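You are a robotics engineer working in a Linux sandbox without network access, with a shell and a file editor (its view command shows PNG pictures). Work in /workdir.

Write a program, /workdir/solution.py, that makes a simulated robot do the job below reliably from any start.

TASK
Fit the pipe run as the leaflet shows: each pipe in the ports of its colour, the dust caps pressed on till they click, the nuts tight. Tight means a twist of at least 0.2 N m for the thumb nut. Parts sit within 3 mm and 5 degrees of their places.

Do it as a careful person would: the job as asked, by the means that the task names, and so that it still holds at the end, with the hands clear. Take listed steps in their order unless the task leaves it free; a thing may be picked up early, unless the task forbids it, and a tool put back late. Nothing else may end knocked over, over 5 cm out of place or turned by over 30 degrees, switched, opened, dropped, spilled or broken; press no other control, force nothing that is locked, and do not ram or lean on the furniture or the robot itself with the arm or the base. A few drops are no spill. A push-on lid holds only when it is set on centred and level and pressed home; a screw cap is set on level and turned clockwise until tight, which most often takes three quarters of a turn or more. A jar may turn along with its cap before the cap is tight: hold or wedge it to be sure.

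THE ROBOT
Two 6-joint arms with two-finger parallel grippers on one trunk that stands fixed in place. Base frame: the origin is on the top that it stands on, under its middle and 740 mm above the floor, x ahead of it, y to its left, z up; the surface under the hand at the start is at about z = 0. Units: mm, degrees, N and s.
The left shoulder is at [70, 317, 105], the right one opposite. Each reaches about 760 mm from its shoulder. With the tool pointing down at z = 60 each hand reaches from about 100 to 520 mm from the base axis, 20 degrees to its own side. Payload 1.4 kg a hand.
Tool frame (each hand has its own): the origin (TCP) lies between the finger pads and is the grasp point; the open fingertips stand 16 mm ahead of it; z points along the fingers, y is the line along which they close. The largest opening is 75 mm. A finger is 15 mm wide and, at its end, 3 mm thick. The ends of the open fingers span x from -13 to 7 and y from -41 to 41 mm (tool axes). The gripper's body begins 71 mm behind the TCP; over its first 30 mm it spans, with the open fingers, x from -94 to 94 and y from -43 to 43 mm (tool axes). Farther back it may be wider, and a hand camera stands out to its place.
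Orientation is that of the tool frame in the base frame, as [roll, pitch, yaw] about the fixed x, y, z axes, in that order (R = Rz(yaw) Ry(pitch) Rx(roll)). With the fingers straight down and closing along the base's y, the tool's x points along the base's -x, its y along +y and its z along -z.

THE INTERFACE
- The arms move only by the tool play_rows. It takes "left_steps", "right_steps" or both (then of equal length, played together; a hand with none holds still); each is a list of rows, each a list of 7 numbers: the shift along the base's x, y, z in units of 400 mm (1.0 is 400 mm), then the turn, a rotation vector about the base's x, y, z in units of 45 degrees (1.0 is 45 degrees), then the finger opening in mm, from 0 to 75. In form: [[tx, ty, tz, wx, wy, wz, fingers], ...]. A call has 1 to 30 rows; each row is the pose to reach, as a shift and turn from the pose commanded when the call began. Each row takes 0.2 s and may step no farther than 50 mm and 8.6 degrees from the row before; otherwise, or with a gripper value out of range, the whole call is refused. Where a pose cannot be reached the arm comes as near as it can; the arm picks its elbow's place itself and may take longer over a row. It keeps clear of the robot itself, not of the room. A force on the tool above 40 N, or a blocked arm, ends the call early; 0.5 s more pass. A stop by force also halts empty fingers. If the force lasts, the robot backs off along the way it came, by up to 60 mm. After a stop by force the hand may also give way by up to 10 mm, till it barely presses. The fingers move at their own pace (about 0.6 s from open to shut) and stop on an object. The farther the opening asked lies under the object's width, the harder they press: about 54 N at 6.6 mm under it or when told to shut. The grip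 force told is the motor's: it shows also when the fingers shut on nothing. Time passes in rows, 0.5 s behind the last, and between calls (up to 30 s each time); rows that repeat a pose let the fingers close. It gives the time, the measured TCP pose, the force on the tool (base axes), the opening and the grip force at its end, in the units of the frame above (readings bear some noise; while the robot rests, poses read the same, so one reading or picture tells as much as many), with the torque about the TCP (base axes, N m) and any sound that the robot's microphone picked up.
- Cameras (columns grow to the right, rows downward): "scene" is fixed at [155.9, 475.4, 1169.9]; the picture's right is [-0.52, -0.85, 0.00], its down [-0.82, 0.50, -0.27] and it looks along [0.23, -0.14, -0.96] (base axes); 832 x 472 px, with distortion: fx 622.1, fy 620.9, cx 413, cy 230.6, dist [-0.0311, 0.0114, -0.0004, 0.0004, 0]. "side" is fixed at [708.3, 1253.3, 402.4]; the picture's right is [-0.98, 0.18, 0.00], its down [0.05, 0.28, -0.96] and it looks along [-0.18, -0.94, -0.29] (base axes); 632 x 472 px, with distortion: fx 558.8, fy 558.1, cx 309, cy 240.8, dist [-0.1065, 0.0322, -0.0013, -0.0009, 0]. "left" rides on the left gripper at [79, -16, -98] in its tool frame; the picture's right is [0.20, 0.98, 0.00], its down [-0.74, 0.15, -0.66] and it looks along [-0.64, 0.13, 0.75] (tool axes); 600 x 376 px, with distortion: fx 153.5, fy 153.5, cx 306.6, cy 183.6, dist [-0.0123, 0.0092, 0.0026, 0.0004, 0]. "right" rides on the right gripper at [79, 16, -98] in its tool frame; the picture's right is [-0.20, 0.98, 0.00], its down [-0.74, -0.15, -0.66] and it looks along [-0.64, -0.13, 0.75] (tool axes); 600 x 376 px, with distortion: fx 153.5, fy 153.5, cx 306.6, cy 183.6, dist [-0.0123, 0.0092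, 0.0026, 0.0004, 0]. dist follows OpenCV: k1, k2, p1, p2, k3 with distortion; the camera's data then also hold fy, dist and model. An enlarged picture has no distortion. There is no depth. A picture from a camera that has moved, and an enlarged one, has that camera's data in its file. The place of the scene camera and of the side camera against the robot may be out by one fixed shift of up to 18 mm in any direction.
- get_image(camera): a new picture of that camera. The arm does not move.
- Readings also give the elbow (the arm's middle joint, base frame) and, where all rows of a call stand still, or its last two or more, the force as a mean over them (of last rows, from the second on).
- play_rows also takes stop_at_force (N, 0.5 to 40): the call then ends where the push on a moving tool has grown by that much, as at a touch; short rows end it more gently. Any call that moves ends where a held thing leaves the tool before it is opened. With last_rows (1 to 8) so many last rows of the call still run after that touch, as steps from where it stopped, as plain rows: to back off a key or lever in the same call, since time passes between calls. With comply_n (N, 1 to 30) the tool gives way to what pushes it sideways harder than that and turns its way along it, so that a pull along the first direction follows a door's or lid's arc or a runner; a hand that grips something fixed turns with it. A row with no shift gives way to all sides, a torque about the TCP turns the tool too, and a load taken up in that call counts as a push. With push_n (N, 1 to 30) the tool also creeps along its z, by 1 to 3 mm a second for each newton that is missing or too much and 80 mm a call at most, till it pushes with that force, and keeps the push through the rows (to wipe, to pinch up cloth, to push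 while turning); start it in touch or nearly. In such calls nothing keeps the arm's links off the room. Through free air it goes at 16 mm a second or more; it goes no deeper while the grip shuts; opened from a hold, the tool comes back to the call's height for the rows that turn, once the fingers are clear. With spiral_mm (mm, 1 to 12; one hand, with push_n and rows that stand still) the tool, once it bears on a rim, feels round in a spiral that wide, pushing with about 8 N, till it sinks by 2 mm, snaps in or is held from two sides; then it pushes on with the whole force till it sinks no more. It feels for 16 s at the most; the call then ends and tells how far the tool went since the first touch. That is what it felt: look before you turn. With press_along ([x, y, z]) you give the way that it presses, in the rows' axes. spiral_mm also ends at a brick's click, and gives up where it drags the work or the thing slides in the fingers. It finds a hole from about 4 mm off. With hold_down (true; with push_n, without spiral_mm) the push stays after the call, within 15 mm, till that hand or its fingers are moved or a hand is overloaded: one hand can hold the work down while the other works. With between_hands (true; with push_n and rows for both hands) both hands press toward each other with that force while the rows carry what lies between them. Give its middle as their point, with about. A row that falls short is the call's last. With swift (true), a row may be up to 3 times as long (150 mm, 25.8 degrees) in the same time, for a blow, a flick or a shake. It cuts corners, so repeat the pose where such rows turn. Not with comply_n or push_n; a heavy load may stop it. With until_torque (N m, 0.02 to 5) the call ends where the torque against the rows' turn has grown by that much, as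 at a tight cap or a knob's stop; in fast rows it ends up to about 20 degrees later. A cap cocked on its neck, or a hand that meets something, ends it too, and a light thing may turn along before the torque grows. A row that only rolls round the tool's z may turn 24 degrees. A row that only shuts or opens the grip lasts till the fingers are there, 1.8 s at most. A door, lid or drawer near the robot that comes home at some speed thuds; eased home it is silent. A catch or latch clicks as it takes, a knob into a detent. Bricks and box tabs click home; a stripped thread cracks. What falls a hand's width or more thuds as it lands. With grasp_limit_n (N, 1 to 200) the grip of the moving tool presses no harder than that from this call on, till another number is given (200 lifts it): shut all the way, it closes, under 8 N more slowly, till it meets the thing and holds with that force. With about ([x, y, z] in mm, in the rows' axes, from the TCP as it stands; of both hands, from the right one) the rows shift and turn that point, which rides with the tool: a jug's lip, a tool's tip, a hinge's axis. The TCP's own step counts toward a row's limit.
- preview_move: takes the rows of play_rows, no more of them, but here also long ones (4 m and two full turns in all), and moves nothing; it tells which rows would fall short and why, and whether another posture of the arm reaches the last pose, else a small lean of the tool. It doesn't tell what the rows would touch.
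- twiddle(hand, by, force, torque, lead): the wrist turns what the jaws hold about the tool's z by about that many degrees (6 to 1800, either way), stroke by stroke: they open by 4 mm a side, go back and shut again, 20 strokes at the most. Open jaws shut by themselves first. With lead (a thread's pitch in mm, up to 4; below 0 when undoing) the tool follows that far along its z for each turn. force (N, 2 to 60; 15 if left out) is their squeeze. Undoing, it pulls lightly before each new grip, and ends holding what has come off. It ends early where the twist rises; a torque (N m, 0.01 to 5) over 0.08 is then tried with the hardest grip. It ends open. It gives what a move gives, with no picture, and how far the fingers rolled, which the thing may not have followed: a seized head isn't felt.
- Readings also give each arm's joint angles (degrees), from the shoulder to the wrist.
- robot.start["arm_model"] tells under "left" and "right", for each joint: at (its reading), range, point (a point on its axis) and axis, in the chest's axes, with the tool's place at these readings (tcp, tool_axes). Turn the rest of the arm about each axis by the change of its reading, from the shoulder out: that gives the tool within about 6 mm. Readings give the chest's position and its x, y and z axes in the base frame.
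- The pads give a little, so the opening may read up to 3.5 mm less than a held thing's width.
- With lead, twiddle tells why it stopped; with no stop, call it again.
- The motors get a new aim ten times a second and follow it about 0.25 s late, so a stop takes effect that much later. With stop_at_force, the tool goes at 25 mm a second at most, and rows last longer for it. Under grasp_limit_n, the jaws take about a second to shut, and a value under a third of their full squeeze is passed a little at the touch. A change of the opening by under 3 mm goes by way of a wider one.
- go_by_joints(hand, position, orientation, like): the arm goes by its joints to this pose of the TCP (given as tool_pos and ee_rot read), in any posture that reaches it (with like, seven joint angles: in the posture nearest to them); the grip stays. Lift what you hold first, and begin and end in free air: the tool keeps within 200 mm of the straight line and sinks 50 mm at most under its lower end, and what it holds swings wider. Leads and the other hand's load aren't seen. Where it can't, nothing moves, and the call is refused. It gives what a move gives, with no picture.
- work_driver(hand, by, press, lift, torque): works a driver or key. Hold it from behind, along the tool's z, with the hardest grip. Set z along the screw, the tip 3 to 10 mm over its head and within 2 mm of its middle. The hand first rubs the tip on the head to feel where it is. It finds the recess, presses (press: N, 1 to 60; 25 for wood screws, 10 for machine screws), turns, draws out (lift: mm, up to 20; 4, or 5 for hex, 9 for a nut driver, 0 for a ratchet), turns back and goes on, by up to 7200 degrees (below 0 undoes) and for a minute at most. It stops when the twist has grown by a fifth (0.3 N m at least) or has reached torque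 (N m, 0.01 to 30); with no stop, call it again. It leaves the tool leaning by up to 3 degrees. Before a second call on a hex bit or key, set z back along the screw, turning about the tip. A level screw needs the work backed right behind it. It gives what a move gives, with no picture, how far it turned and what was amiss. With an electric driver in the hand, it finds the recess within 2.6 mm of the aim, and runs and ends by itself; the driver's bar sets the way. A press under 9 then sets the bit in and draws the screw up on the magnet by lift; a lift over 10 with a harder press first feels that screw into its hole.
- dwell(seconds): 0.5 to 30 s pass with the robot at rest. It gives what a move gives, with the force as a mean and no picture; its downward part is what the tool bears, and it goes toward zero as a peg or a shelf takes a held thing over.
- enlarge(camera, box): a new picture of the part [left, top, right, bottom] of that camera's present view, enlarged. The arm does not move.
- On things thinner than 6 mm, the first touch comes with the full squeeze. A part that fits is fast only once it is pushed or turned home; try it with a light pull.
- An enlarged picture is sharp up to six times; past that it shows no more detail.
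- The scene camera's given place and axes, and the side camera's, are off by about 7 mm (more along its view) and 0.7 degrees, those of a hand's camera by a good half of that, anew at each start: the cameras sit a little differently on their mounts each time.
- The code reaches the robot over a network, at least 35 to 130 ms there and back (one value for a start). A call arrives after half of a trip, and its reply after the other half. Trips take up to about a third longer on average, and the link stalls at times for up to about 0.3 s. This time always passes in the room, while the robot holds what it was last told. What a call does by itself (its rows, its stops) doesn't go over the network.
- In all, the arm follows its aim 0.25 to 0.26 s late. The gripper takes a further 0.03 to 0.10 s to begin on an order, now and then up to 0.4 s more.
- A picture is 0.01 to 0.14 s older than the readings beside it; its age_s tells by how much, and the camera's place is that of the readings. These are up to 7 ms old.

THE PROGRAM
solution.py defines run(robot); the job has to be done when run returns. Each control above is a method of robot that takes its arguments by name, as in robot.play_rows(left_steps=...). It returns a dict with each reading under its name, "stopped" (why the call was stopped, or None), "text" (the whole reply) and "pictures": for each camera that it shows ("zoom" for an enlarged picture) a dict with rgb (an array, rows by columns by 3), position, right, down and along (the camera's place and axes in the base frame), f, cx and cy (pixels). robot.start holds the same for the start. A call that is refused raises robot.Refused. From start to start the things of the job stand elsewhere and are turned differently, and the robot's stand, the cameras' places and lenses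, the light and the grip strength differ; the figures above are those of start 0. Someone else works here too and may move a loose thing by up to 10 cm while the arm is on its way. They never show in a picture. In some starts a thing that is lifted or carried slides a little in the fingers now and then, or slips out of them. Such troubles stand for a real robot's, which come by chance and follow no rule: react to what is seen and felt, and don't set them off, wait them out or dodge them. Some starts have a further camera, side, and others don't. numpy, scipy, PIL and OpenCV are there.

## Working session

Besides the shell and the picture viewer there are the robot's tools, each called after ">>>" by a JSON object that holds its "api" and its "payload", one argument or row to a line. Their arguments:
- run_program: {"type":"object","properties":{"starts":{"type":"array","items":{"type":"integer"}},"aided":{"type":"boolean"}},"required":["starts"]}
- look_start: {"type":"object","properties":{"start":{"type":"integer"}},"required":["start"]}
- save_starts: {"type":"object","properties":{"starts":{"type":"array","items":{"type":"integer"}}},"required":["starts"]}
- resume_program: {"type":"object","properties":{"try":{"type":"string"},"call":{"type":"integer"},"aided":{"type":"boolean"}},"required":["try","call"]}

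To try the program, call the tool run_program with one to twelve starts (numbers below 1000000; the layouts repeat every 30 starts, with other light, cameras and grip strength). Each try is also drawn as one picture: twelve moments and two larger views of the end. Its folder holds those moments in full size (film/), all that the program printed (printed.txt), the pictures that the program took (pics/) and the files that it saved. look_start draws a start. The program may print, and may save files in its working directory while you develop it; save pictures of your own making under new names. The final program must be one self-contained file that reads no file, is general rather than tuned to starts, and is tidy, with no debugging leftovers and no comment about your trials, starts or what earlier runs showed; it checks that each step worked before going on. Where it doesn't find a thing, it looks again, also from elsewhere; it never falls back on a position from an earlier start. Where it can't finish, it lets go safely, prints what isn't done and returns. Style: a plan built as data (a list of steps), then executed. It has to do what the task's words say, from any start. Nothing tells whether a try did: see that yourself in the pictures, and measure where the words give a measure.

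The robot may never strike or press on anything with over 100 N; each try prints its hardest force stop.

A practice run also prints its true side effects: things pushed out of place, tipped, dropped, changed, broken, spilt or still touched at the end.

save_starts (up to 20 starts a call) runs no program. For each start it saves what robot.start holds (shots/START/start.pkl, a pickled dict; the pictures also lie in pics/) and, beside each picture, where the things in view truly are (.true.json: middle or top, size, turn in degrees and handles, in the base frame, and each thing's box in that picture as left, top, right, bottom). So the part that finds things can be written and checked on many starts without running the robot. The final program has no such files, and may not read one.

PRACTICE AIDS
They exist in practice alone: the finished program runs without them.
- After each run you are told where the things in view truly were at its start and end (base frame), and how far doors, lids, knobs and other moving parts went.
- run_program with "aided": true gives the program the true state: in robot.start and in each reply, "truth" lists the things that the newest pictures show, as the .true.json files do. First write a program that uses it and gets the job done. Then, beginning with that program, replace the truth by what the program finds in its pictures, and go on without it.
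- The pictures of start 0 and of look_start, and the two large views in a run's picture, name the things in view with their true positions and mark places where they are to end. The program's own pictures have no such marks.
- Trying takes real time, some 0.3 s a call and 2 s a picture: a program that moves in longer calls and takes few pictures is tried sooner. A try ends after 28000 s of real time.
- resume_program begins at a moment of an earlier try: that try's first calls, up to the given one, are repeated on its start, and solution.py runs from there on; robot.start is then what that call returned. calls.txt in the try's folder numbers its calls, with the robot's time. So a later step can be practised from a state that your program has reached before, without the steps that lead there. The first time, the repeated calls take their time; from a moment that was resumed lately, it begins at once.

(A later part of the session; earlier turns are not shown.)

```bash
cd /workdir && sed -n 1,270p src/i_skills.py
```

```text
# ---------------------------------------------------------------- handling the parts

PADS = np.array([(0.0, -6.0, 9.0), (0.0, 6.0, 9.0)])
JOINT_COARSENESS = np.array([30, 0.3, 4, 0.3, 0.3, 0.1])
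SEARCH = np.array([(0, 0), (0, 0), (0, 1.5), (0, -1.5), (1.5, 0), (-1.5, 0), (0, 3), (0, -3), (2.2, 1.5), (-2.2, -1.5)])
THREAD_LENGTH, THREAD_PITCH, TIGHT = 7.0, 1.25, 0.65


class Lost(Trouble):
    """A thing is not where it was believed to be."""


def close_in(arm, errors, weight):
    """One small move that lessens errors(q), rows of x, y and z in mm, made with the joints that are best at it."""
    now = errors(arm.q)
    rates = np.stack([(errors(arm.q + 0.1 * joint) - now) / 0.1 for joint in np.eye(6)], -1)
    A, b = (rates * np.array(weight)[:, None]).reshape(-1, 6), -(now * weight).ravel()
    arm.trim(np.linalg.solve(A.T @ A + np.diag(JOINT_COARSENESS ** 2), A.T @ b))


def squared(kind, held):
    """A thing's pose in the tool once the pads have turned its sides flat against them. A pipe stays as it is."""
    if kind.stand:
        return held
    normal = held[:3, np.abs(held[1, :3]).argmax()]
    flat = np.cross(normal, (0.0, 1.0, 0.0))
    swing = turn(np.degrees(np.arcsin(np.linalg.norm(flat))) * unit(flat) * np.sign(normal[1]))
    return pose(PADS.mean(0), swing) @ pose(-PADS.mean(0)) @ held


class Handling:
    """One carry as it is done: the arm takes the thing, and sets it down or guides it onto its seat."""

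    def __init__(self, lookout, carry):
        self.lookout, self.scene, self.fixture = lookout, lookout.scene, lookout.fixture
        self.carry, self.arm, self.thing, self.kind = carry, carry.arm, carry.thing, carry.thing.kind
        self.width, self.planned = carry.grips.width, squared(self.kind, inv(carry.grip))
        self.goal, self.rise = inv(self.fixture.where()) @ carry.goal @ carry.grip @ self.planned, 0.0

    def grasp_pose(self):
        return self.thing.where() @ self.carry.turn @ self.carry.grip

    def sight(self, shift, by_colour):
        """Looks at the loose thing, which may have been moved by about this much."""
        kind, thing = self.kind, self.thing
        self.scene.loosen(thing, resting_spread(kind, thing.where(), shift, shift / 2, (1 if kind.round else 9, 1, 0.1, 0.3, 0.1, 1)))
        least, sure = (0.35, 0.7 if kind.stand else 0.52) if by_colour else (0.33 + 0.07 * (shift > 1), 0.0)
        if not self.lookout.correct(self.arm, thing, self.lookout.snap(self.arm, thing), least, sure):
            raise Lost(f"the {kind.name} is not where it was")

    def take(self):
        """Brings the hand to the loose thing, looking as it comes, and closes on it."""
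        arm = self.arm
        arm.set_grip(self.carry.grips.opening)
        self.lookout.travel(arm, arm.joints(backed(self.grasp_pose(), LOOK_FROM)))
        for _ in range(3):
            self.sight(3.0, not self.thing.examined)
            if np.linalg.norm(backed(self.grasp_pose(), LOOK_FROM)[:3, 3] - arm.where()[:3, 3]) < 8:
                break
            arm.glide(backed(self.grasp_pose(), LOOK_FROM))
        arm.glide(backed(self.grasp_pose(), LOOK_CLOSE))
        self.sight(0.4, False)
        self.grasp(self.grasp_pose(), self.carry.grip)

    def lift(self):
        self.arm.glide(raised(self.arm.where(), LIFT), stride=CREEP)

    def reach(self, tool):
        """Brings the open fingers to this pose, from behind it."""
        arm, behind = self.arm, backed(tool, LOOK_CLOSE)
        if np.linalg.norm(behind[:3, 3] - arm.where()[:3, 3]) > 6:
            arm.glide(behind, stride=8)
        for _ in range(3):
            if np.abs(place(inv(tool) @ arm.where(), PADS.mean(0))[:2]).max() > 2.5:
                close_in(arm, lambda q: place(arm.where(q), PADS) - place(behind, PADS), (0.7, 0.7, 0.7))
        arm.glide(backed(tool, 0.6 * LOOK_CLOSE), backed(tool, 1.0), stride=8)
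        for _ in range(5):
            miss = (place(arm.where(), PADS) - place(tool, PADS)).mean(0)
            dbg("grasp miss", miss, "push", arm.push())  #dbg
            if abs(miss[2]) < 1.2 and np.linalg.norm(miss) < 2.2 or arm.push() > 6:
                break
            close_in(arm, lambda q: place(arm.where(q), PADS) - place(tool, PADS), (0.7, 0.7, 0.7))
        if np.linalg.norm(miss) > 4:
            raise Trouble(f"something is in the way of the fingers at the {self.kind.name}")

    def grasp(self, tool, grip_pose):
        arm, kind = self.arm, self.kind
        self.reach(tool)
        off = nudge_of(inv(arm.where()) @ tool) * (1, 0, 1, kind.stand > 0, 1, 0)
        arm.set_grip(0)
        dbg("closed", arm.width, arm.squeeze, "off", off)  #dbg
        if not self.holding():
            raise Lost(f"the fingers missed the {kind.name}")
        self.scene.put(self.thing, nudge(off) @ squared(kind, inv(grip_pose)), arm, np.zeros((6, 6)))
        self.scene.loosen(self.thing, self.play_in_grip(1.0, 1.2) + spread_of(0, 0, 0, 0.6 * (kind.stand > 0), 0, 0))

    def holding(self):
        return abs(self.arm.width - self.width + 1) < 3.5 and self.arm.squeeze > 8

    def play_in_grip(self, shift, swing):
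        """The spread of a thing that may have slid this far between the pads, and swung about the closing line."""
        to_thing = carry_over(inv(self.thing.pose) @ pose(PADS.mean(0)))
        return to_thing @ spread_of(shift, 0.3, 0.8 * shift, 0.5, swing, 0.5) @ to_thing.T

    def check_hold(self):
        """Looks at how the thing sits in the fingers, and tells whether it has slid."""
        arm, thing, before = self.arm, self.thing, self.thing.where()
        if not self.holding():
            raise Lost(f"the {self.kind.name} slipped out")
        picture = self.lookout.snap(arm, thing, thing.kind.around(before, 8))
        fits = []
        for slack in ((3, 3), (7, 12)):
            if not fits or fits[0].support < 0.55:
                loose = self.play_in_grip(*slack) + spread_of(0, 0, 0, (slack[1] - 3) * (self.kind.stand > 0), 0, 0)
                fits.append(fit_body([self.scene.view(arm, picture, thing)], thing.solids(), before, loose))
        fit = fits[-1] if fits[-1].support > fits[0].support + 0.05 else fits[0]
        moves = place(fit.pose, self.kind.tips) - place(before, self.kind.tips)
        across = np.linalg.norm(np.cross(moves, unit(place(before, self.kind.tips) - arm.camera()[:3, 3])), axis=1).max()
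        slid = fit.support > 0.3 and across > 1.5
        dbg("hold", "across", across, "sup", fit.support, nudge_of(inv(before) @ fit.pose), "SLID" * int(slid))  #dbg
        if slid:
            self.scene.put(thing, inv(arm.where()) @ fit.pose, arm, self.play_in_grip(2, 2))
        self.lookout.correct(arm, thing, picture, 0.25)
        return slid

    def check_reach(self):
        """Makes sure that the thing, as it now sits in the fingers, is held well and can be brought to its goal."""
        off = nudge_of(pose(-PADS.mean(0)) @ self.thing.pose @ inv(self.planned) @ pose(PADS.mean(0)))
        space = Space(self.scene, self.arm, self.width + 4, (self.thing,), None, CAUTIONS[3])
        ends = self.arm.joints(np.array([self.tool_at(0), self.tool_at(self.rise + HOVER)]))
        dbg("off plan", off, "room", joint_room(ends), "gap", space.gaps(ends[0]) if joint_room(ends[0]) > -9 else None)  #dbg
        loosely = off[2] > 5 or self.kind.round and abs(off[0]) > 5
        if loosely or joint_room(ends).min() < -2 or space.gaps(ends[0]).min() < -3:
            raise Trouble(f"the {self.kind.name} sits badly in the fingers")

    def misses(self, q=None):
        """How far each tip of the held thing lies from where it is to end, in the goal's level frame."""
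        now = inv(self.fixture.where()) @ self.arm.where(q) @ self.thing.pose
        return (place(now, self.kind.tips) - place(self.goal, self.kind.tips)) @ self.kind.level_frame(self.goal)[:3, :3]

    def height(self):
        return self.misses()[:, 2].max()

    def tool_at(self, height, yaw=0.0):
        return self.fixture.where() @ raised(self.goal, height) @ flat_pose(0, 0, 0, yaw) @ inv(self.thing.pose)

    def sight_fixture(self, points):
        return self.lookout.correct(self.arm, self.fixture, self.lookout.snap(self.arm, self.fixture, points), 0.3)

    def take_aim(self):
        """Looks at the held thing and at its seat."""
        if self.check_hold():
            self.check_reach()
        points = np.vstack([self.kind.around(self.fixture.where() @ self.goal, 45), self.kind.around(self.thing.where(), 5)])
        if not self.sight_fixture(points) and not self.sight_fixture(None):
            raise Trouble("the base plate does not show where it should")

    def step_to(self, height, aside=0.0):
        wanted = np.c_[aside + np.zeros((len(self.kind.tips), 2)), np.full(len(self.kind.tips), height)]
        close_in(self.arm, lambda q: self.misses(q) - wanted, (1.0, 1.0, 0.5))
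        dbg("step", height, "miss", self.misses().ravel(), "lag", self.arm.aim - self.arm.q, "F", self.arm.force, "push", self.arm.push())  #dbg

    def line_up(self, aside):
        """Brings the tips just over their holes or pins, or this far beside them."""
        for _ in range(3):
            misses = self.misses()
            if np.abs(misses[:, :2]).max() > 5 or np.abs(misses[:, 2] - self.rise - 6).max() > 5.5:
                self.arm.glide(self.tool_at(self.rise + 7), stride=CREEP)
                self.take_aim()
        for _ in range(6):
            misses = self.misses()
            if np.abs(misses[:, :2] - aside).max() < 0.4 and np.abs(misses[:, 2] - self.rise - 2.5).max() < 2:
                break
            self.step_to(np.clip(misses[:, 2].mean(), self.rise + 2, self.rise + 3), aside)

    def sink(self, height, aside, force):
        """Lowers the thing by small steps until it is down to this height or bears on something with this force."""
        for _ in range(14):
            before = self.misses()[:, 2].mean()
            self.step_to(before - 2, aside)
            if self.height() < height or self.arm.push() > force and self.misses()[:, 2].mean() > before - 1:
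                break

    def is_over(self, seat):
        """Whether the held thing is on its holes or pins already. If so, it is to end turned as it is."""
        now = inv(self.fixture.where()) @ self.thing.where()
        goal = max(seat.pose @ self.kind.turns, key=lambda T: T[:3, 0] @ now[:3, 0])
        off = place(inv(goal) @ now, self.kind.tips) - self.kind.tips
        over = tilt_of(now) < 12 and np.abs(off[:, :2]).max() < 4 and off[:, 2].max() < seat.rise + 2
        if over:
            self.goal = goal
        return over

    def enter(self, seat, attempt):
        """Brings the thing over its seat, and tries there and then beside there, until the attempt finds no tip blocked."""
        self.rise, blocked = seat.rise, np.ones(len(self.kind.tips), bool)
        if self.is_over(seat) and not attempt(0.0).any():
            return
        self.lift()
        self.withdraw(HOVER)
        self.check_hold()
        self.check_reach()
        self.lookout.travel(self.arm, self.arm.joints(self.tool_at(self.rise + HOVER)))
        self.take_aim()
        for x, y in sorted(SEARCH, key=lambda by: np.hypot(by[0] * (2.2 if self.kind.stand else 1.0), by[1])):
            aside = np.c_[x + 0 * blocked, y * blocked]
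            self.line_up(aside)
            blocked = attempt(aside)
            if not blocked.any():
                return
            dbg("ON RIM", x, y, self.misses().ravel())  #dbg
            self.withdraw(7)
            self.take_aim()
        raise Trouble(f"the {self.kind.name} does not go on")

    def slip_in(self, aside):
        """Lowers the tips into their holes or over their pins, and tells which of them are blocked."""
        self.sink(self.rise - (5 if self.kind.round else 7), aside, 4.5)
        if not self.kind.round:
            self.check_hold()
        misses = self.misses()
        return (misses[:, 2] > self.rise - 4) | (np.linalg.norm(misses[:, :2], axis=1) > 4.5)

    def withdraw(self, clear):
        """Lifts the held thing until its tips are this far above their holes or pins."""
        for _ in range(8):
            misses = self.misses()
            if misses[:, 2].min() > self.rise + clear - 3 or np.abs(misses[:, :2]).max() > 15:
                break
            self.arm.glide(self.tool_at(min(self.rise + clear, misses[:, 2].mean() + 20)), stride=CREEP)

    def lower(self):
        """Slides the thing down its guides to just above its seat."""
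        stalls = 0
        while self.height() > 7:
            before = self.height()
            self.arm.glide(self.tool_at(max(2.0, before - 20)), stride=CREEP)
            dbg("lower", self.misses().ravel(), "push", self.arm.push())  #dbg
            stalls += self.height() > before - 2
            if stalls > 3:
                raise Trouble(f"the {self.kind.name} jams")

    def clicked(self):
        return any("snap" in sound or "click" in sound for sound in self.arm.sounds)

    def press(self, forces, done):
        for force in forces:
            self.arm.bear(force)
            dbg("press", force, self.misses().ravel(), "F", self.arm.force, "push", self.arm.push(), self.arm.sounds)  #dbg
            if done():
                break

    def let_go(self, above=0.0):
        self.scene.put(self.thing, raised(self.goal, above), self.fixture, spread_of(0.4, 0.4, 0.7, 0.3, 0.3, 0.3))
        self.arm.bear(0)
        self.arm.set_grip(self.width + 2 * LET_GO)

    def gap_to_seat(self):
        """Draws back, and sees how far the thing stands above its seat."""
        arm, thing = self.arm, self.thing
        for back in (LIFT, 15.0):
            arm.draw_back(back)
            self.scene.put(thing, self.goal, self.fixture, spread_of(0.5, 0.5, 3.5, 1, 1 if self.kind.round else 2, 0.3))
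            self.sight_fixture(self.kind.around(thing.where(), 45))
            if self.lookout.correct(arm, thing, self.lookout.snap(arm, thing), 0.35):
                gaps = place(inv(self.goal) @ thing.pose, self.kind.tips)[:, 2] - self.kind.tips[:, 2]
                dbg("SEATED", self.kind.name, gaps)  #dbg
                return gaps.max()
```

```bash
cd /workdir && sed -n 271,510p src/i_skills.py
```

```text
        raise Lost(f"the {self.kind.name} is not on its seat")

    def seat_with(self, seat, press_home):
        """Puts the thing on its seat, and takes hold of it again for as long as it is not home."""
        for attempt in range(3):
            self.enter(seat, self.slip_in)
            self.lower()
            home, held = press_home(attempt), self.thing.pose
            self.let_go()
            if self.gap_to_seat() < 2 + 0.4 * attempt and home:
                self.scene.put(self.thing, self.goal, self.fixture, spread_of(0.4, 0.4, 0.7, 0.3, 0.3, 0.3))
                return
            self.grasp(self.thing.where() @ inv(held), inv(held))
        raise Trouble(f"the {self.kind.name} does not go home")

    def push_on(self, seat):
        def press_home(attempt):
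            self.press((3, 6, 10) if attempt == 0 else (6, 12, 18), lambda: attempt == 0 and self.height() < 1)
            return True
        self.seat_with(seat, press_home)

    def click_on(self, seat):
        def press_home(attempt):
            self.press((5, 9, 13, 18, 26), self.clicked)
            return self.clicked() or attempt > 0
        self.arm.sounds.clear()
        self.seat_with(seat, press_home)

    def catch_thread(self, aside):
        """Rests the nut on its stud, turns it a little, and tells by a light pull whether it is still loose."""
        arm = self.arm
        self.sink(self.rise - 4, aside, 3.0)
        try:
            arm.follow([arm.joints(self.tool_at(self.height() - 3, yaw)) for yaw in np.arange(-7.5, -61, -7.5)], SLOW, 8.0)
            rest = self.height()
            arm.glide(self.tool_at(rest + 8, -60), stride=CREEP)
        except Slipped:
            return np.array([False])
        dbg("nut pulled", rest, self.height() - rest, arm.force, arm.sounds)  #dbg
        return np.array([self.height() > rest + 4.5])

    def holds_twist(self):
        """Twists the nut with the hardest grip, and tells whether it stands against that."""
        arm = self.arm
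        arm.set_grip(0)
        if not self.holding():
            raise Lost("the thumb nut is not on its stud")
        for twist in (0.6 * TIGHT, TIGHT, TIGHT, TIGHT, TIGHT):
            before = arm.q[5]  #dbg
            try:
                arm.bear(0, twist)
            except Slipped:
                return True
            dbg("twist", twist, "turned", before - arm.q[5], arm.twist())  #dbg
            if arm.twist() > 0.8 * TIGHT or arm.twist() < 0.3 * twist:
                break
        return arm.twist() > 0.6 * TIGHT

    def turn_along(self, path):
        """Turns the nut through these readings with a light grip, and tells whether it has grown stiff."""
        try:
            self.arm.follow(list(path), SLOW + 4, 8.0)
        except Slipped:
            return True
        dbg("turned", "twist", self.arm.twist(), "M", DBG["plays"][-1]["moment"], self.arm.width, self.arm.squeeze)  #dbg
        return self.arm.twist() > 0.3

    def take_up_stroke(self):
        """Brings the open fingers of the arm that turns it best around the nut. Gives the stroke in the base plate's frame."""
        nut, opening = self.thing, self.kind.width + 2 * SIDE_ROOM
        middle = self.fixture.where() @ raised(self.goal, THREAD_LENGTH / 2)
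        self.arm.draw_back(LIFT)
        strokes = {arm: best_stroke(Space(self.scene, arm, opening, (nut,)), self.kind, middle) for arm in self.scene.arms}
        self.arm = arm = max(strokes, key=lambda each: strokes[each][1] * (1.5 if each is self.arm else 1.0))
        if strokes[arm][0] is None:
            raise Trouble("no room to turn the thumb nut")
        stroke = inv(self.fixture.where()) @ strokes[arm][0]
        dbg("stroke", arm.hand, len(stroke), turn_of(stroke[0, :3, :3] @ TOOL_DOWN))  #dbg
        arm.set_grip(opening)
        self.lookout.travel(arm, arm.joints(backed(self.fixture.where() @ stroke[0], LIFT)))
        self.sight_fixture(self.kind.around(nut.where(), 70))
        self.scene.put(nut, raised(self.goal, THREAD_LENGTH), self.fixture, spread_of(0.4, 0.4, 3, 0.3, 0.3, 0.3))
        self.lookout.correct(arm, nut, self.lookout.snap(arm, nut), 0.35)
        self.reach(self.fixture.where() @ stroke[0])
        return stroke

    def tighten(self):
        """Runs the nut down stroke by stroke with a grip that slips before it can do harm, and then twists it tight."""
        stroke, arm = self.take_up_stroke(), self.arm
        back, forth = (arm.joints(raised(self.fixture.where() @ stroke, by)) for by in (0.0, -1.0))
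        turns, stiff = 0.0, False

        def step_reached():
            return int(np.abs(back - arm.q).max(1).argmin())
        while turns < THREAD_LENGTH / THREAD_PITCH + 4:
            if (stiff or turns > THREAD_LENGTH / THREAD_PITCH + 1) and self.holds_twist():
                return
            arm.set_grip(self.kind.width - 3.5)
            if not self.holding():
                raise Lost("the thumb nut is not on its stud")
            rest = forth[min(step_reached() + 1, len(forth) - 1):]
            stiff = any(self.turn_along(piece) for piece in np.array_split(rest, 1 if turns < 4.3 else (len(rest) + 8) // 9))
            turns += max(1, step_reached()) * STROKE_STEP / 360
            dbg("turns", turns, stiff)  #dbg
            arm.set_grip(self.kind.width + 2 * SIDE_ROOM)
            arm.follow(list(back[max(0, step_reached() - 1)::-1]), SLOW + 4, 8.0)
        raise Trouble("the thumb nut does not come tight")

    def screw_on(self, seat):
        self.enter(seat, self.catch_thread)
        for _ in range(3):
            self.let_go(THREAD_LENGTH)
            tight = False
            try:
                self.tighten()
                tight = True
                self.let_go()
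                if self.gap_to_seat() < 3:
                    return
            except Trouble as trouble:
                dbg("TROUBLE nut", trouble)  #dbg
                if tight and isinstance(trouble, Lost):
                    return
                if isinstance(trouble, Lost):
                    raise
                self.arm.bad_postures.append(self.arm.q)
        raise Trouble("the thumb nut does not go down tight")

    def set_down(self, upright):
        """Lowers the thing onto the bench, where it is to stand upright or else to tip over as it will."""
        arm, thing, kind = self.arm, self.thing, self.kind
        self.check_hold()
        self.lookout.travel(arm, arm.joints(self.tool_at(LIFT)))
        self.check_hold()
        arm.glide(self.tool_at(LIFT - 10), self.tool_at(5), stride=CREEP)
        self.sink(-12, self.misses()[:, :2], 2.5)
        T = thing.where()
        dbg("set down", self.misses().ravel(), tilt_of(T))  #dbg
        arm.bear(0)
        T = flat_pose(*T[:2, 3], kind.stand, yaw_of(T)) if upright else T
        self.scene.put(thing, T, None, resting_spread(kind, T, 3, 1))
        arm.set_grip(self.width + 2 * (SIDE_ROOM if upright else LET_GO))
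        arm.draw_back(LOOK_FROM)

    def put_aside(self):
        """Takes the held thing off its guides, if it is on them, and sets it down on a free spot."""
        self.withdraw(HOVER)
        self.check_hold()
        self.goal, self.rise = inv(self.fixture.where()) @ spot_for_held(self.scene, self.fixture, self.thing, self.width), 0.0
        self.set_down(False)


class Fitter(Seeker):
    """Fits the parts one after another, and picks up again after what goes wrong."""

    handling = None

    def find_parts(self):
        self.survey()
        for part in self.missing():
            self.seek(part)

    def loose(self, kind):
        """The parts of this kind that are still to be fitted and whose places are known, of which there must be one."""
        wanted = [part for part in self.parts if part.kind is kind and part.parent is None]
        if not set(wanted) & set(self.scene.things):
            self.seek(wanted[0])
        found = [part for part in wanted if part in self.scene.things]
        if not found:
            raise Trouble(f"no {kind.name} was found")
        return found

    def advance(self, seat, skill):
        """Does the next carry that this seat calls for, and tells whether the seat is filled."""
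        carry, final = best_carry(self.scene, self.fixture, self.loose(seat.kind), seat)
        dbg("carry", carry.thing.kind.name, carry.arm.hand, carry.thing.kind.families.index(carry.grips), turn_of(carry.grip[:3, :3] @ TOOL_DOWN), carry.grip[:3, 3], "from", carry.thing.where()[:3, 3].round(), "to", carry.goal[:3, 3].round(), "tilt", tilt_of(carry.goal))  #dbg
        upright = tilt_of(carry.goal) < 1 and not carry.thing.examined
        self.handling = Handling(self, carry)
        self.handling.take()
        if final:
            skill(self.handling, seat)
        else:
            self.handling.lift()
            self.handling.set_down(upright)
        self.handling = None
        if not final and not upright:
            self.seek(carry.thing)
        return final

    def fill(self, seat, skill):
        """Brings a part to this seat and makes it fast there."""
        mishaps = 0
        for _ in range(24):
            try:
                self.recover(mishaps)
                if self.advance(seat, skill):
                    return
            except Trouble as trouble:
                dbg("TROUBLE", type(trouble).__name__, trouble)  #dbg
                self.arms[0].robot.get_image(camera="scene")  #dbg
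                mishaps += 1 if self.handling else 3
                if mishaps > 8 or self.handling and self.handling.thing.parent is self.fixture and not isinstance(trouble, Lost):
                    raise
                if self.handling and not isinstance(trouble, Slipped):
                    self.handling.arm.bad_postures.append(self.handling.arm.q)
        raise Trouble(f"the {seat.kind.name} could not be fitted")

    def free_hand(self):
        """Empties the hand after a carry that went wrong, and draws it back."""
        arm, thing = self.handling.arm, self.handling.thing
        if thing.parent is arm and self.handling.holding():
            self.handling.put_aside()
        opening, self.handling = self.handling.width + 2 * LET_GO, None
        if thing.parent is arm:
            self.forget(thing)
        arm.set_grip(max(arm.width + 6, opening))
        if arm.where()[2, 3] < 160:
            arm.draw_back(LIFT)

    def recover(self, mishaps):
        """Finds the thing again after a carry that went wrong, and its neighbours too if this is not the first time."""
        if self.handling:
            thing = self.handling.thing
            self.free_hand()
            self.seek(thing)
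            for part in self.parts * (mishaps % 2 == 0):
                if part is not thing and part.parent is None and np.linalg.norm(part.where()[:3, 3] - thing.where()[:3, 3]) < 130:
                    self.seek(part)

    def stand_back(self):
        """Sets down what a hand still holds, and takes both hands away from the work."""
        for tidy in [self.free_hand] * bool(self.handling) + [lambda arm=arm: self.travel(arm, arm.rest) for arm in self.arms]:
            try:
                tidy()
            except Trouble as trouble:
                print(f"While standing back: {trouble}.")
```

```bash
cd /workdir && cat src/e_space.py src/f_arm.py
```

```text
# ---------------------------------------------------------------- keeping clear

POLE = [post(-8, 0, 0, 75, 56), Rod((-8, 0, 0), (-110, 0, 800), 34)]
ARM_FOOT = [box((-33, 43), (-105, 105), (0, 63)), post(0, 0, 0, 145, 53)]
# From the most careful to the boldest: the berth given to the arms' feet, and how much less than usual to what is by the fingers.
CAUTIONS = ((11.0, 0.0), (5.0, 0.0), (-1.0, 0.0), (-8.0, 0.0), (-8.0, 3.0), (-8.0, 6.0))


class Obstacles:
    """Boxes and cylinders, from a list of (solids, pose, the berth that they are to be given)."""

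    def __init__(self, scene):
        parts = [(T, berth, *solid.bounds()) for solids, T, berth in scene for solid in solids]
        parts = [(T @ inner, half, is_round, berth) for T, berth, inner, half, is_round in parts if half.min() > 0.6]
        self.frames, self.half, self.round, self.berth = (np.array(column) for column in zip(*parts))

    def distances(self, points, rows=slice(None)):
        """From each obstacle to each point."""
        frames, half = self.frames[rows], self.half[rows, None, :]
        local = np.abs((points - frames[:, None, :3, 3]) @ frames[:, :3, :3])
        is_round = self.round[rows]
        local[is_round, :, 0] = np.hypot(local[is_round, :, 0], local[is_round, :, 1])
        local -= half
        local[is_round, :, 1] = -99
        return np.sqrt((np.maximum(local, 0) ** 2).sum(-1)) + np.minimum(local.max(-1), 0) - self.berth[rows, None]

    def gap(self, balls, enough=25.0):
        """The least gap to any of the balls, if under enough."""
        middle = balls[:, :3].mean(0)
        reach = (np.linalg.norm(balls[:, :3] - middle, axis=1) + balls[:, 3]).max()
        near = np.nonzero(self.distances(middle[None])[:, 0] < reach + enough)[0]
        return min(enough, (self.distances(balls[:, :3], near) - balls[:, 3]).min()) if len(near) else enough


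def place_balls(T, balls):
    return np.c_[place(T, balls[:, :3]), balls[:, 3]]


def berth_of(scene, thing):
    """A loose thing is less well known than a fitted one, and a pipe that stands outside the tray topples at a touch."""
    if thing.parent is not None or thing.kind is FIXTURE:
        return 4.0 * (thing.kind is LEAFLET)
    T, trays = thing.where(), [t.where() for t in scene.things if t.kind is TRAY]
    stowed = any((np.abs(place(inv(tray) @ T, thing.kind.tips)[:, :2]) < TRAY.high[:2]).all() for tray in trays)
    return 9.0 if thing.kind.stand and tilt_of(T) < 30 and not stowed else 2.0


class Space:
    """The room that one arm has while the other rests, with its fingers at some opening and perhaps a load between them."""

    def __init__(self, scene, arm, opening, ignore=(), load=None, caution=CAUTIONS[0]):
        self.arm, (foot_berth, self.leeway) = arm, caution
        around = [(t.kind.solids, t.where(), berth_of(scene, t)) for t in scene.things if t not in ignore and t.parent is not arm]
        around += [(POLE, np.eye(4), 6.0)]
        for each in scene.arms:
            around.append((ARM_FOOT, arm_ends(each.hand, each.terms)[0] @ pose(arm_foot(each.hand)), foot_berth))
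            if each is not arm:
                tool = each.where(each.rest)
                balls = np.vstack([each.link_balls(each.rest), place_balls(tool, gripper_balls(each.hand, 0)[-6:])])
                around += [([post(x, y, z - r, z + r, r) for x, y, z, r in balls], np.eye(4), 20.0),
                           ([box((-94, 12), (-50, 50), (-90, 16))], tool, 20.0)]
        self.obstacles = Obstacles(around)
        balls = gripper_balls(arm.hand, opening)
        self.corners = balls[(balls[:, 2] > 15) | (balls[:, 2] < -55)]
        self.groups = [balls[balls[:, 2] > -20], balls[balls[:, 2] <= -20]] + ([] if load is None else [load])

    def gaps(self, q):
        """The room around the fingers, that around the rest of the arm with its load, and the height over the bench."""
        T, links = self.arm.where(q), self.arm.link_balls(q)
        fingers, *rest = [place_balls(T, balls) for balls in self.groups]
        hand = np.vstack([fingers] + rest)
        own = np.linalg.norm(hand[::3, None, :3] - links[None, :4, :3], axis=-1) - hand[::3, None, 3] - links[:4, 3]
        bulk = min([own.min()] + [self.obstacles.gap(balls) for balls in rest + [links[2:]]])
        return np.array([self.obstacles.gap(fingers) + self.leeway, bulk, (hand[:, 2] - hand[:, 3]).min()])

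    def gap(self, q):
        """The room for travel, for which a third of the height over the bench counts."""
        return (self.gaps(q) * (1, 1, 1 / 3)).min() if joint_room(q) > -1 else -99.0

    def open_between(self, a, b, margin):
        steps = self.arm.rows_between(a, b, 22.0, 6.0)[:-1]
        return all(self.gap(q) >= margin for q in steps[len(steps) // 2::-1] + steps[len(steps) // 2 + 1:]) if steps else True

    def gate(self, q):
        """Readings a little above or behind q at which the arm has room all round, or as much as can be had."""
        T, first = self.arm.where(q), self.gap(q)
        best, most = q, first
        for by in (12, 25, 45, 70):
            for other in self.arm.joints(np.array([raised(T, by), backed(T, by)])):
                if most < 16 and self.gap(other) > most + 2 and self.open_between(q, other, first - 1):
                    best, most = other, self.gap(other)
        return best

    def route(self, start, goal):
        """Joint readings to pass on a short way from start to goal that keeps clear of everything."""
        margin = min(14.0, max(2.0, min(self.gap(start), self.gap(goal)) - 1.5))
        if self.open_between(start, goal, margin):
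            return [goal]
        for scatter in (0, 25, 80):
            nodes = [start, goal] + [q for q in self.stopovers(start, goal, scatter) if self.gap(q) >= margin + 4]
            nodes = np.array(nodes)
            lengths = np.linalg.norm((nodes[:, None] - nodes) * (1, 1.3, 1, 0.6, 0.6, 0.3), axis=-1) + 4
            checked = {(0, 1)}
            lengths[0, 1] = lengths[1, 0] = np.inf
            for _ in range(60):
                before = dijkstra(lengths, indices=0, return_predecessors=True)[1]
                if before[1] < 0:
                    break
                way = [1]
                while way[0] != 0:
                    way.insert(0, before[way[0]])
                for i, j in zip(way, way[1:]):
                    if (i, j) not in checked and not self.open_between(nodes[i], nodes[j], margin):
                        lengths[i, j] = lengths[j, i] = np.inf
                        break
                    checked.add((i, j))
                else:
                    return list(nodes[way[1:]])
        raise Trouble(f"no free way for the {self.arm.hand} arm")

    def stopovers(self, start, goal, scatter):
        """Postures raised above the straight way and drawn in toward the arm's foot, and some at random."""
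        hand, found = self.arm.hand, []
        for share in (0.0, 0.5, 1.0):
            q = start + share * (goal - start)
            T, inward = forward(hand, q), -turn((0, 0, q[0]))[:, 0]
            found += [inverse(hand, shifted(T, up * UP + back * inward)) for up in (25, 55, 95, 150) for back in (0, 70, 160)]
            found.append(np.r_[q[0], HOME[1:5], q[5]])
        found = [np.clip(q, JOINT_LOW + 3, JOINT_HIGH - 3) for q in found if np.isfinite(q).all()]
        chance = np.random.default_rng(scatter)
        return found + [found[chance.integers(len(found))] + chance.normal(0, (20, 12, 12, 12, 20, 45)) for _ in range(scatter)]


# ---------------------------------------------------------------- driving an arm

IDLE_LAG, LAG_PER_LOAD = np.array([0.47, 0.42, 0.5, 0.68, 0.58, 0.62]), np.array([0, 0.08, 0.085, 0.15, 0.9, 0])
LAG_BIAS = np.array([0, -0.13, -0.13, 0, 0, 0])
GEAR_PLAY = np.array([0.18, 0.05, 0.02, 0.05, 0.08, 0.05])
JOINT_SPRING = np.radians([80.0, 80.0, 80.0, 25.0, 10.0, 10.0])
HOME = np.array([0.0, -35.0, 110.0, 80.0, 0.0, 0.0])
REST_POSTURES = [np.array([-8.0, 105.0, 80.0, 0.0, 0.0]), HOME[1:]]
OPEN = 75.0
FAST, SLOW, CREEP = 36.0, 14.0, 6.0


class Trouble(Exception):
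    """A step did not go as planned."""


class Slipped(Trouble):
    """A move ended because the held thing did not follow the fingers."""


def friction_lag(q, way):
    """How far each joint trails its aim while it turns this way (from -1 to 1)."""
    return LAG_BIAS + way * (IDLE_LAG + LAG_PER_LOAD * np.abs(weight_torques(q)))


class Arm:
    """Moves one arm along paths of joint readings, with commands that lead each joint by its friction's lag."""

    def __init__(self, robot, hand):
        self.robot, self.hand = robot, hand
        self.terms, self.parent, self.gain = ARM_TERMS.copy(), None, np.ones(3)
        self.lens = Picture(robot.start["pictures"][hand])
        self.q = self.aim = self.rest = joints_of(hand, robot.start[hand + "_joint angles"])
        self.grip, self.sounds, self.bad_postures = OPEN, [], []
        self.read(robot.start)
        self.last_look = self.where()

    def where(self, q=None):
        """The true pose of the tool, as far as it is known."""
        q = self.q if q is None else q
        before, behind = arm_ends(self.hand, self.terms)
        return before @ forward(self.hand, q + joint_errors(q, self.terms)) @ behind

    def camera(self, q=None):
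        mount = self.terms[MOUNT]
        return self.where(q) @ shifted(camera_mount(self.hand), mount[:3]) @ pose(R=turn(mount[3:]))

    def joints(self, T):
        """The readings at which the tool truly has this pose, or each of a stack of poses."""
        before, behind = arm_ends(self.hand, self.terms)
        q = inverse(self.hand, inv(before) @ T @ inv(behind))
        return q - joint_errors(q - joint_errors(q, self.terms), self.terms)

    def nearest(self, T, q):
        """Readings near q and within the joints' range that bring the tool to this place, turned as nearly right as may be."""
        exact = self.joints(T)
        if (exact > JOINT_LOW).all() and (exact < JOINT_HIGH).all():
            return exact
        best = least_squares(lambda q: nudge_of(inv(T) @ self.where(q)) * (1, 1, 1, 0.2, 0.2, 0.2),
                             np.clip(q, JOINT_LOW + 1, JOINT_HIGH - 1), bounds=(JOINT_LOW + 0.5, JOINT_HIGH - 0.5), max_nfev=20)
        if np.linalg.norm(best.fun) > 2.5:
            raise Trouble(f"the {self.hand} arm cannot go straight on")
        return best.x

    def link_balls(self, q):
        """Balls along the upper arm (the first four), the forearm and the wrist with its motor."""
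        _, places, axes = chain(self.hand, q)
        places[5] += MOTOR_OUT * axes[4]
        _, shoulder, elbow, knuckle, wrist, motor = place(arm_ends(self.hand, self.terms)[0], places)
        balls = [(*(shoulder + share * (elbow - shoulder)), 42) for share in (0.2, 0.4, 0.6, 0.8)]
        balls += [(*(elbow + share * (knuckle - elbow)), 52 if share in (0, 1) else 42) for share in (0, 0.25, 0.5, 0.75, 1)]
        return np.array(balls + [(*wrist, 42), (*motor, 48)])

    def solids(self, q=None):
        """The arm as a list of (solids, pose), for what it hides."""
        q = self.q if q is None else q
        _, (foot, shoulder, elbow, knuckle, wrist, _), axes = chain(self.hand, q)
        links = [Rod(shoulder, elbow, 40), Rod(elbow, knuckle, 40), Rod(knuckle, wrist, 36), Rod(wrist, wrist + 1.6 * MOTOR_OUT * axes[4], 36)]
        x, y, _ = foot
        stand = [box((x - 38, x + 38), (y - 102, y + 102), (0, 4)), post(x, y, 0, 65, 40), post(x, y, 65, 150, 56)]
        return [(links + stand, arm_ends(self.hand, self.terms)[0]), (gripper_solids(self.width), self.where(q))]

    def read(self, reply):
        name = self.hand + "_"
        turned = Rotation.from_euler("xyz", reply[name + "ee_rot"], degrees=True).as_matrix()
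        motors = joints_of(self.hand, reply[name + "joint angles"])
        again = inverse(self.hand, pose(reply[name + "tool_pos"], turned))
        if np.abs(again - motors).max() < 0.4:
            motors = (motors + again) / 2
        self.q = np.clip(self.q, motors - GEAR_PLAY, motors + GEAR_PLAY)
        self.width, self.squeeze = max(0.0, reply[name + "grip_width"]), reply[name + "grasp_force"]
        self.force = np.array(reply[name + "force"])
        self.sounds += [line for line in reply.get("text", "").splitlines() if line.startswith("heard")]

    def anchor(self):
        """Makes the commanded pose known, by commanding the present one outright."""
        aim = np.clip(self.q, JOINT_LOW + 1, JOINT_HIGH - 1)
        T = forward(self.hand, aim)
        angles = Rotation.from_matrix(T[:3, :3]).as_euler("xyz", degrees=True)
        self.aim = aim
        try:
            self.read(self.robot.go_by_joints(hand=self.hand, position=list(T[:3, 3]), orientation=list(angles)))
        except self.robot.Refused:
            dbg("ANCHOR REFUSED")  #dbg
            self.play([aim])

    def play(self, aims):
        aims = [np.clip(aim, JOINT_LOW, JOINT_HIGH) for aim in aims]
        aims = [q for a, b in zip([self.aim] + aims, aims) for q in self.rows_between(a, b, 46.0, 8.3)]
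        for first in range(0, len(aims), 30):
            origin, rows = forward(self.hand, self.aim), []
            for aim in aims[first:first + 30]:
                T = forward(self.hand, aim)
                rows.append([*(T[:3, 3] - origin[:3, 3]) / 400, *turn_of(T[:3, :3] @ origin[:3, :3].T) / 45, self.grip])
            try:
                reply = self.robot.play_rows(**{self.hand + "_steps": rows})
            except self.robot.Refused as refusal:
                raise Trouble(f"a move of the {self.hand} arm was refused: {refusal}") from None
            self.aim = aim
            self.read(reply)
            dbg_play(self, reply)  #dbg
            if reply["stopped"] or "out of reach" in reply["text"]:
                dbg("STOPPED", reply["stopped"], self.force, self.width, [l[-110:] for l in reply["text"].splitlines() if "out of reach" in l])  #dbg
                self.anchor()
                why = reply["stopped"] or "would meet" in reply["text"] and "it came too near the robot itself"
                if why:
                    raise (Slipped if "left the tool" in why else Trouble)(f"the {self.hand} arm was stopped: {why}")

    def rows_between(self, a, b, stride, swing):
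        """Even steps from a to b, none of which shifts the tool by more than stride or turns it by more than swing."""
        rates = np.array([jacobian(self.hand, q) @ (b - a) for q in (a, (a + b) / 2, b)])
        shift, turned = (np.linalg.norm(part, axis=1).max() for part in (rates[:, :3], rates[:, 3:]))
        count = int(max(1, np.ceil(max(shift / stride, turned / swing, np.abs(b - a).max() / swing))))
        return [a + (b - a) * (k + 1) / count for k in range(count)]

    def follow(self, path, stride=FAST, swing=None):
        """Goes through the joint readings of path, by at most stride mm and swing degrees a row."""
        aims, last, lead = [], self.q, self.eased(0.9)
        for point in path:
            moving = np.abs(point - last) > 0.12
            lead = np.where(moving, friction_lag(point, np.sign(point - last)), lead)
            point = np.where(moving, point, last)
            aims += [q + lead for q in self.rows_between(last, point, stride, swing or min(7.0, stride / 3))]
            aims += aims[-1:] * (stride > 20)
            self.q, last = np.where(np.abs(point - last) > 1, point - lead, self.q), point
        self.play(aims + aims[-1:])
        if stride > 20 and np.abs(self.q - last).max() > 4:
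            self.anchor()
            raise Trouble(f"the {self.hand} arm fell short")

    def eased(self, share):
        """The joints' present lag, cut down to this share of what friction can hold."""
        return np.clip(self.aim - self.q, friction_lag(self.q, -share), friction_lag(self.q, share))

    def glide(self, *poses, stride=SLOW):
        """Takes the tool along straight lines through these poses."""
        path = [self.q]
        for start, end in zip((self.where(),) + poses, poses):
            way = nudge_of(inv(start) @ end)
            count = int(np.linalg.norm(way[:3]) / 18) + 1
            for k in range(count):
                path.append(self.nearest(start @ nudge(way * (k + 1) / count), path[-1]))
        self.follow(path[1:], stride)

    def draw_back(self, by):
        """Takes the tool back along its fingers, or else upward."""
        try:
            self.glide(backed(self.where(), by))
        except Trouble:
            self.glide(raised(self.where(), by))

    def trim(self, change):
        """Turns the joints by these small angles, and eases the pull on those that are to stay."""
        lag, way = self.aim - self.q, np.sign(change)
        lead = np.where(way * lag > way * friction_lag(self.q, 0.6 * way), lag, friction_lag(self.q, 0.75 * way))
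        aim = self.q + np.where(np.abs(change) > 0.04, change + lead, self.eased(0.6))
        self.play([(self.aim + 2 * aim) / 3, aim, aim])

    def lead_for(self, push=0.0, twist=0.0):
        """How far each joint's aim must lead for the tool to push down (N) and to twist clockwise (N m) that hard."""
        rates = jacobian(self.hand, self.q)
        return -(np.degrees(rates[2]) / 1000 * push + rates[5] * twist) / JOINT_SPRING

    def bear(self, push=0.0, twist=0.0):
        """Pushes and twists from where the tool is, on top of what the joints' friction takes."""
        lead = self.lead_for(push, twist)
        aim = self.q + lead + friction_lag(self.q, 0.8 * np.clip(lead / 0.4, -1, 1))
        self.play([(2 * self.aim + aim) / 3, (self.aim + 2 * aim) / 3, aim, aim])

    def push(self):
        """About how hard the tool pushes down, by how far the shoulder trails its aim."""
        return (self.aim - self.q - friction_lag(self.q, 1.0))[1] / self.lead_for(1.0)[1]

    def twist(self):
        """About how hard the tool twists clockwise, by how far the last joint trails its aim."""
        return (self.aim - self.q - friction_lag(self.q, -1.0))[5] / self.lead_for(0.0, 1.0)[5]

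        self.grip = float(np.clip(opening, 0, OPEN))
        self.play([self.aim] * 3)

    def picture(self, window=(0, 0, 600, 376)):
        picture = Picture(self.robot.enlarge(camera=self.hand, box=[int(v) for v in window])["pictures"]["zoom"])
        dbg_picture(picture)  #dbg
        return picture

    def window(self, points, margin=6.0):
        """The part of the camera's view that holds those of these points that it can see."""
        uv = self.lens.pixels(place(inv(self.camera()), points))
        uv = uv[self.lens.inside(uv, -10)]
        if not len(uv):
            raise Trouble(f"the {self.hand} camera cannot see the place")
        low, high, size = uv.min(0) - margin, uv.max(0) + margin, self.lens.size
        extent = size * np.clip(((high - low) / size).max(), 1 / 6, 1)
        corner = np.clip((low + high - extent) / 2, 0, size - extent)
        return np.r_[corner, corner + extent].round()
```

```bash
cd /workdir && grep -n -E "identify|legs|MISSING|shows" runs/016_start18/log.txt | grep -n -i -E "blue|legs|MISS" | head -20; cat mv.py | head -40; cat src/y_dbg.py
```

```text
2:9:[26 40s] shows blue pipe (0.93 1.00) (0.00 0.88)
3:10:[26 40s] legs 0.05 26.60
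4:11:[26 40s] identify r blue pipe pic [26] NO sup 0.43 n 151 moved [-1.4  6.3 -4.  -0.   5.9  4.4] at [295. -48.  35.]
5:12:[27 40s] shows blue pipe (0.23 1.00) (0.01 0.96)
6:13:[27 40s] identify r blue pipe pic [27] NO sup 0.11 n 70 moved [-0.6  1.  -4.1  0.   1.8  1.7] at [ 325. -119.   35.]
8:15:[28 40s] legs 0.00 11.60
37:45:[47 55s] legs 0.63 19.80
40:48:[48 55s] legs 0.49 15.80
43:51:[49 55s] legs 0.37 15.00
45:53:[50 55s] shows blue pipe (0.80 1.00) (0.00 1.00)
46:54:[50 55s] legs 0.41 9.80
47:55:[50 55s] identify l blue pipe pic [50] ok sup 0.57 n 114 moved [ 4.  -3.  -1.7 -0.2 -0.4 -0.4] at [306.  -2.  37.]
49:57:[51 55s] legs 0.41 11.00
55:63:[58 71s] MISSING []
# python3 mv.py cols scale [raw] run:call ... : overlays for listed (run, picture call) pairs -> v/a.png
from view import *
c,sc=int(sys.argv[1]),float(sys.argv[2]);ims=[];lab=[]
for a in sys.argv[3:]:
    if a=='raw': continue
    r,calls=a.split(':');N=run_log(r)['notes']
    for call in map(int,calls.split(',')):
        n=[n for n in N if call in n['pics']]
        if n: ims.append(overlay(r,n[-1],n[-1]['pics'].index(call),'raw' in sys.argv,max(1,sc)));lab.append(f"{r[9:]}:{call} {n[-1]['support']:.2f}")
        else: ims.append(cv2.resize(run_pic(r,call).rgb[...,::-1],None,fx=max(1,sc),fy=max(1,sc)));lab.append(f"{r[9:]}:{call}")
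mont(ims,'/workdir/v/a.png',c,min(sc,1),lab)


# ---------------------------------------------------------------- development only
import pickle, time, base64, zlib, traceback
np.set_printoptions(precision=2, suppress=True, linewidth=220)
DBG = dict(calls=0, pics=0, t=0.0, notes=[], lines=[], plays=[], exams=[], traces=[], snaps={}, truth={}, wall=time.time())


class Counted:
    def __init__(self, robot):
        self._robot, self.start, self.Refused = robot, robot.start, robot.Refused

    def __getattr__(self, name):
        def call(**k):
            DBG["calls"] += 1
            r = getattr(self._robot, name)(**k)
            DBG["t"] = r.get("t", DBG["t"])
            if name == "enlarge" and r.get("truth"): DBG["truth"][DBG["calls"]] = r["truth"]
            return r
        return call


def dbg(*a):
    def f(x):
        if isinstance(x, (float, np.floating)): return f"{x:.2f}"
        if isinstance(x, tuple): return "(" + " ".join(map(f, x)) + ")"
        return str(x)
    DBG["lines"].append(f"[{DBG['calls']} {DBG['t']:.0f}s] " + " ".join(map(f, a)))


def dbg_play(arm, reply):
    DBG["plays"].append(dict(call=DBG["calls"], h=arm.hand, t=reply["t"], aim=arm.aim.copy(), q=arm.q.copy(), force=arm.force, moment=reply.get(arm.hand + "_moment"), width=arm.width,
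                             squeeze=arm.squeeze, text=reply["text"], T=arm.where()))


def dbg_picture(picture):
    DBG["pics"] += 1
    picture.index, picture.call = DBG["pics"], DBG["calls"]


def dbg_fit(tag, job, arm, thing, pictures, fit, seen, guess=None):
    guess = thing.where() if guess is None else guess
    dbg(tag, arm.hand[0], thing.kind.name, "pic", [p.call for p in pictures], "ok" if seen else "NO", "sup", fit.support, "n", int(fit.count), "moved", nudge_of(inv(guess) @ fit.pose).round(1),
        "at", fit.pose[:3, 3].round())
    DBG["notes"].append(dict(tag=tag, call=DBG["calls"], h=arm.hand, kind=thing.kind.name, pics=[p.call for p in pictures], camera=arm.camera(), guess=guess, pose=fit.pose, seen=seen,
                             support=fit.support, count=fit.count, width=arm.width, tool=arm.where(), q=arm.q.copy(), gain=arm.gain, spread=getattr(fit, "spread", None),
                             others=[(t.kind.name, t.where()) for t in job.scene.things if t is not thing]))


def dbg_examine(job, thing, traces, at, radius, fit):
    dbg("examine", thing.kind.name, at.round(), "pics", [t.picture.call for t in traces], *(("NONE",) if fit is None else ("sup", fit.support, "n", int(fit.count), "mid", place(fit.pose, thing.kind.middle).round(1), "tilt", tilt_of(fit.pose), "yaw", yaw_of(fit.pose), "flat", settled(thing.kind, fit.pose)[1])))
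    DBG["exams"].append(dict(call=DBG["calls"], kind=thing.kind.name, at=at, radius=radius, pose=fit and fit.pose, support=fit and fit.support, views=[t.saved for t in traces]))


def dbg_trace(job, arm, trace):
    trace.saved = dict(call=trace.picture.call, camera=trace.camera, gain=arm.gain, hand=arm.hand, arms=[(a.q.copy(), a.terms.copy(), a.width) for a in job.arms],
                       things=[(t.kind.name, t.where()) for t in job.scene.things], kind=trace.kind.name)
    DBG["traces"].append(trace.saved)
    return trace


def all_kinds():
    return {k.name: k for k in list(KINDS.values()) + [FIXTURE, TRAY, LEAFLET, ROOM]}


class Saver(pickle.Pickler):
    def persistent_id(self, o):
        if isinstance(o, Kind): return "K" + o.name
        if isinstance(o, Counted): return "R"
        if isinstance(o, np.random.Generator): return "G"
        if isinstance(o, Picture): return "P" + zlib.compress(pickle.dumps({k: v for k, v in vars(o).items() if k not in ("rgb", "features", "slopes")})).hex()
        if isinstance(o, type) and o.__name__ in globals() and globals()[o.__name__] is o and hasattr(o, "__dict__") and o.__module__ == Kind.__module__: return "C" + o.__name__


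def dbg_snap(job, label):
    import io
    b = io.BytesIO(); Saver(b, 2).dump(job)
    DBG["snaps"][DBG["calls"]] = (label, zlib.compress(b.getvalue()))
    dbg("SNAP", label)
    dbg_save()


def dbg_load(data, robot):
    import io

    class Loader(pickle.Unpickler):
        def persistent_load(self, k):
            if k[0] == "K": return all_kinds()[k[1:]]
            if k[0] == "G": return np.random.default_rng(1)
            if k[0] == "C": return globals()[k[1:]]
            if k[0] == "P":
                p = Picture.__new__(Picture); vars(p).update(pickle.loads(zlib.decompress(bytes.fromhex(k[1:])))); p.rgb = np.zeros((376, 600, 3), np.uint8); return p
            return robot
    return Loader(io.BytesIO(zlib.decompress(data))).load()


def dbg_save():
    open("log.txt", "w").write("\n".join(DBG["lines"]) + "\n")
    pickle.dump({k: DBG[k] for k in ("notes", "plays", "snaps", "exams", "traces", "truth")}, open("log.pkl", "wb"))
```

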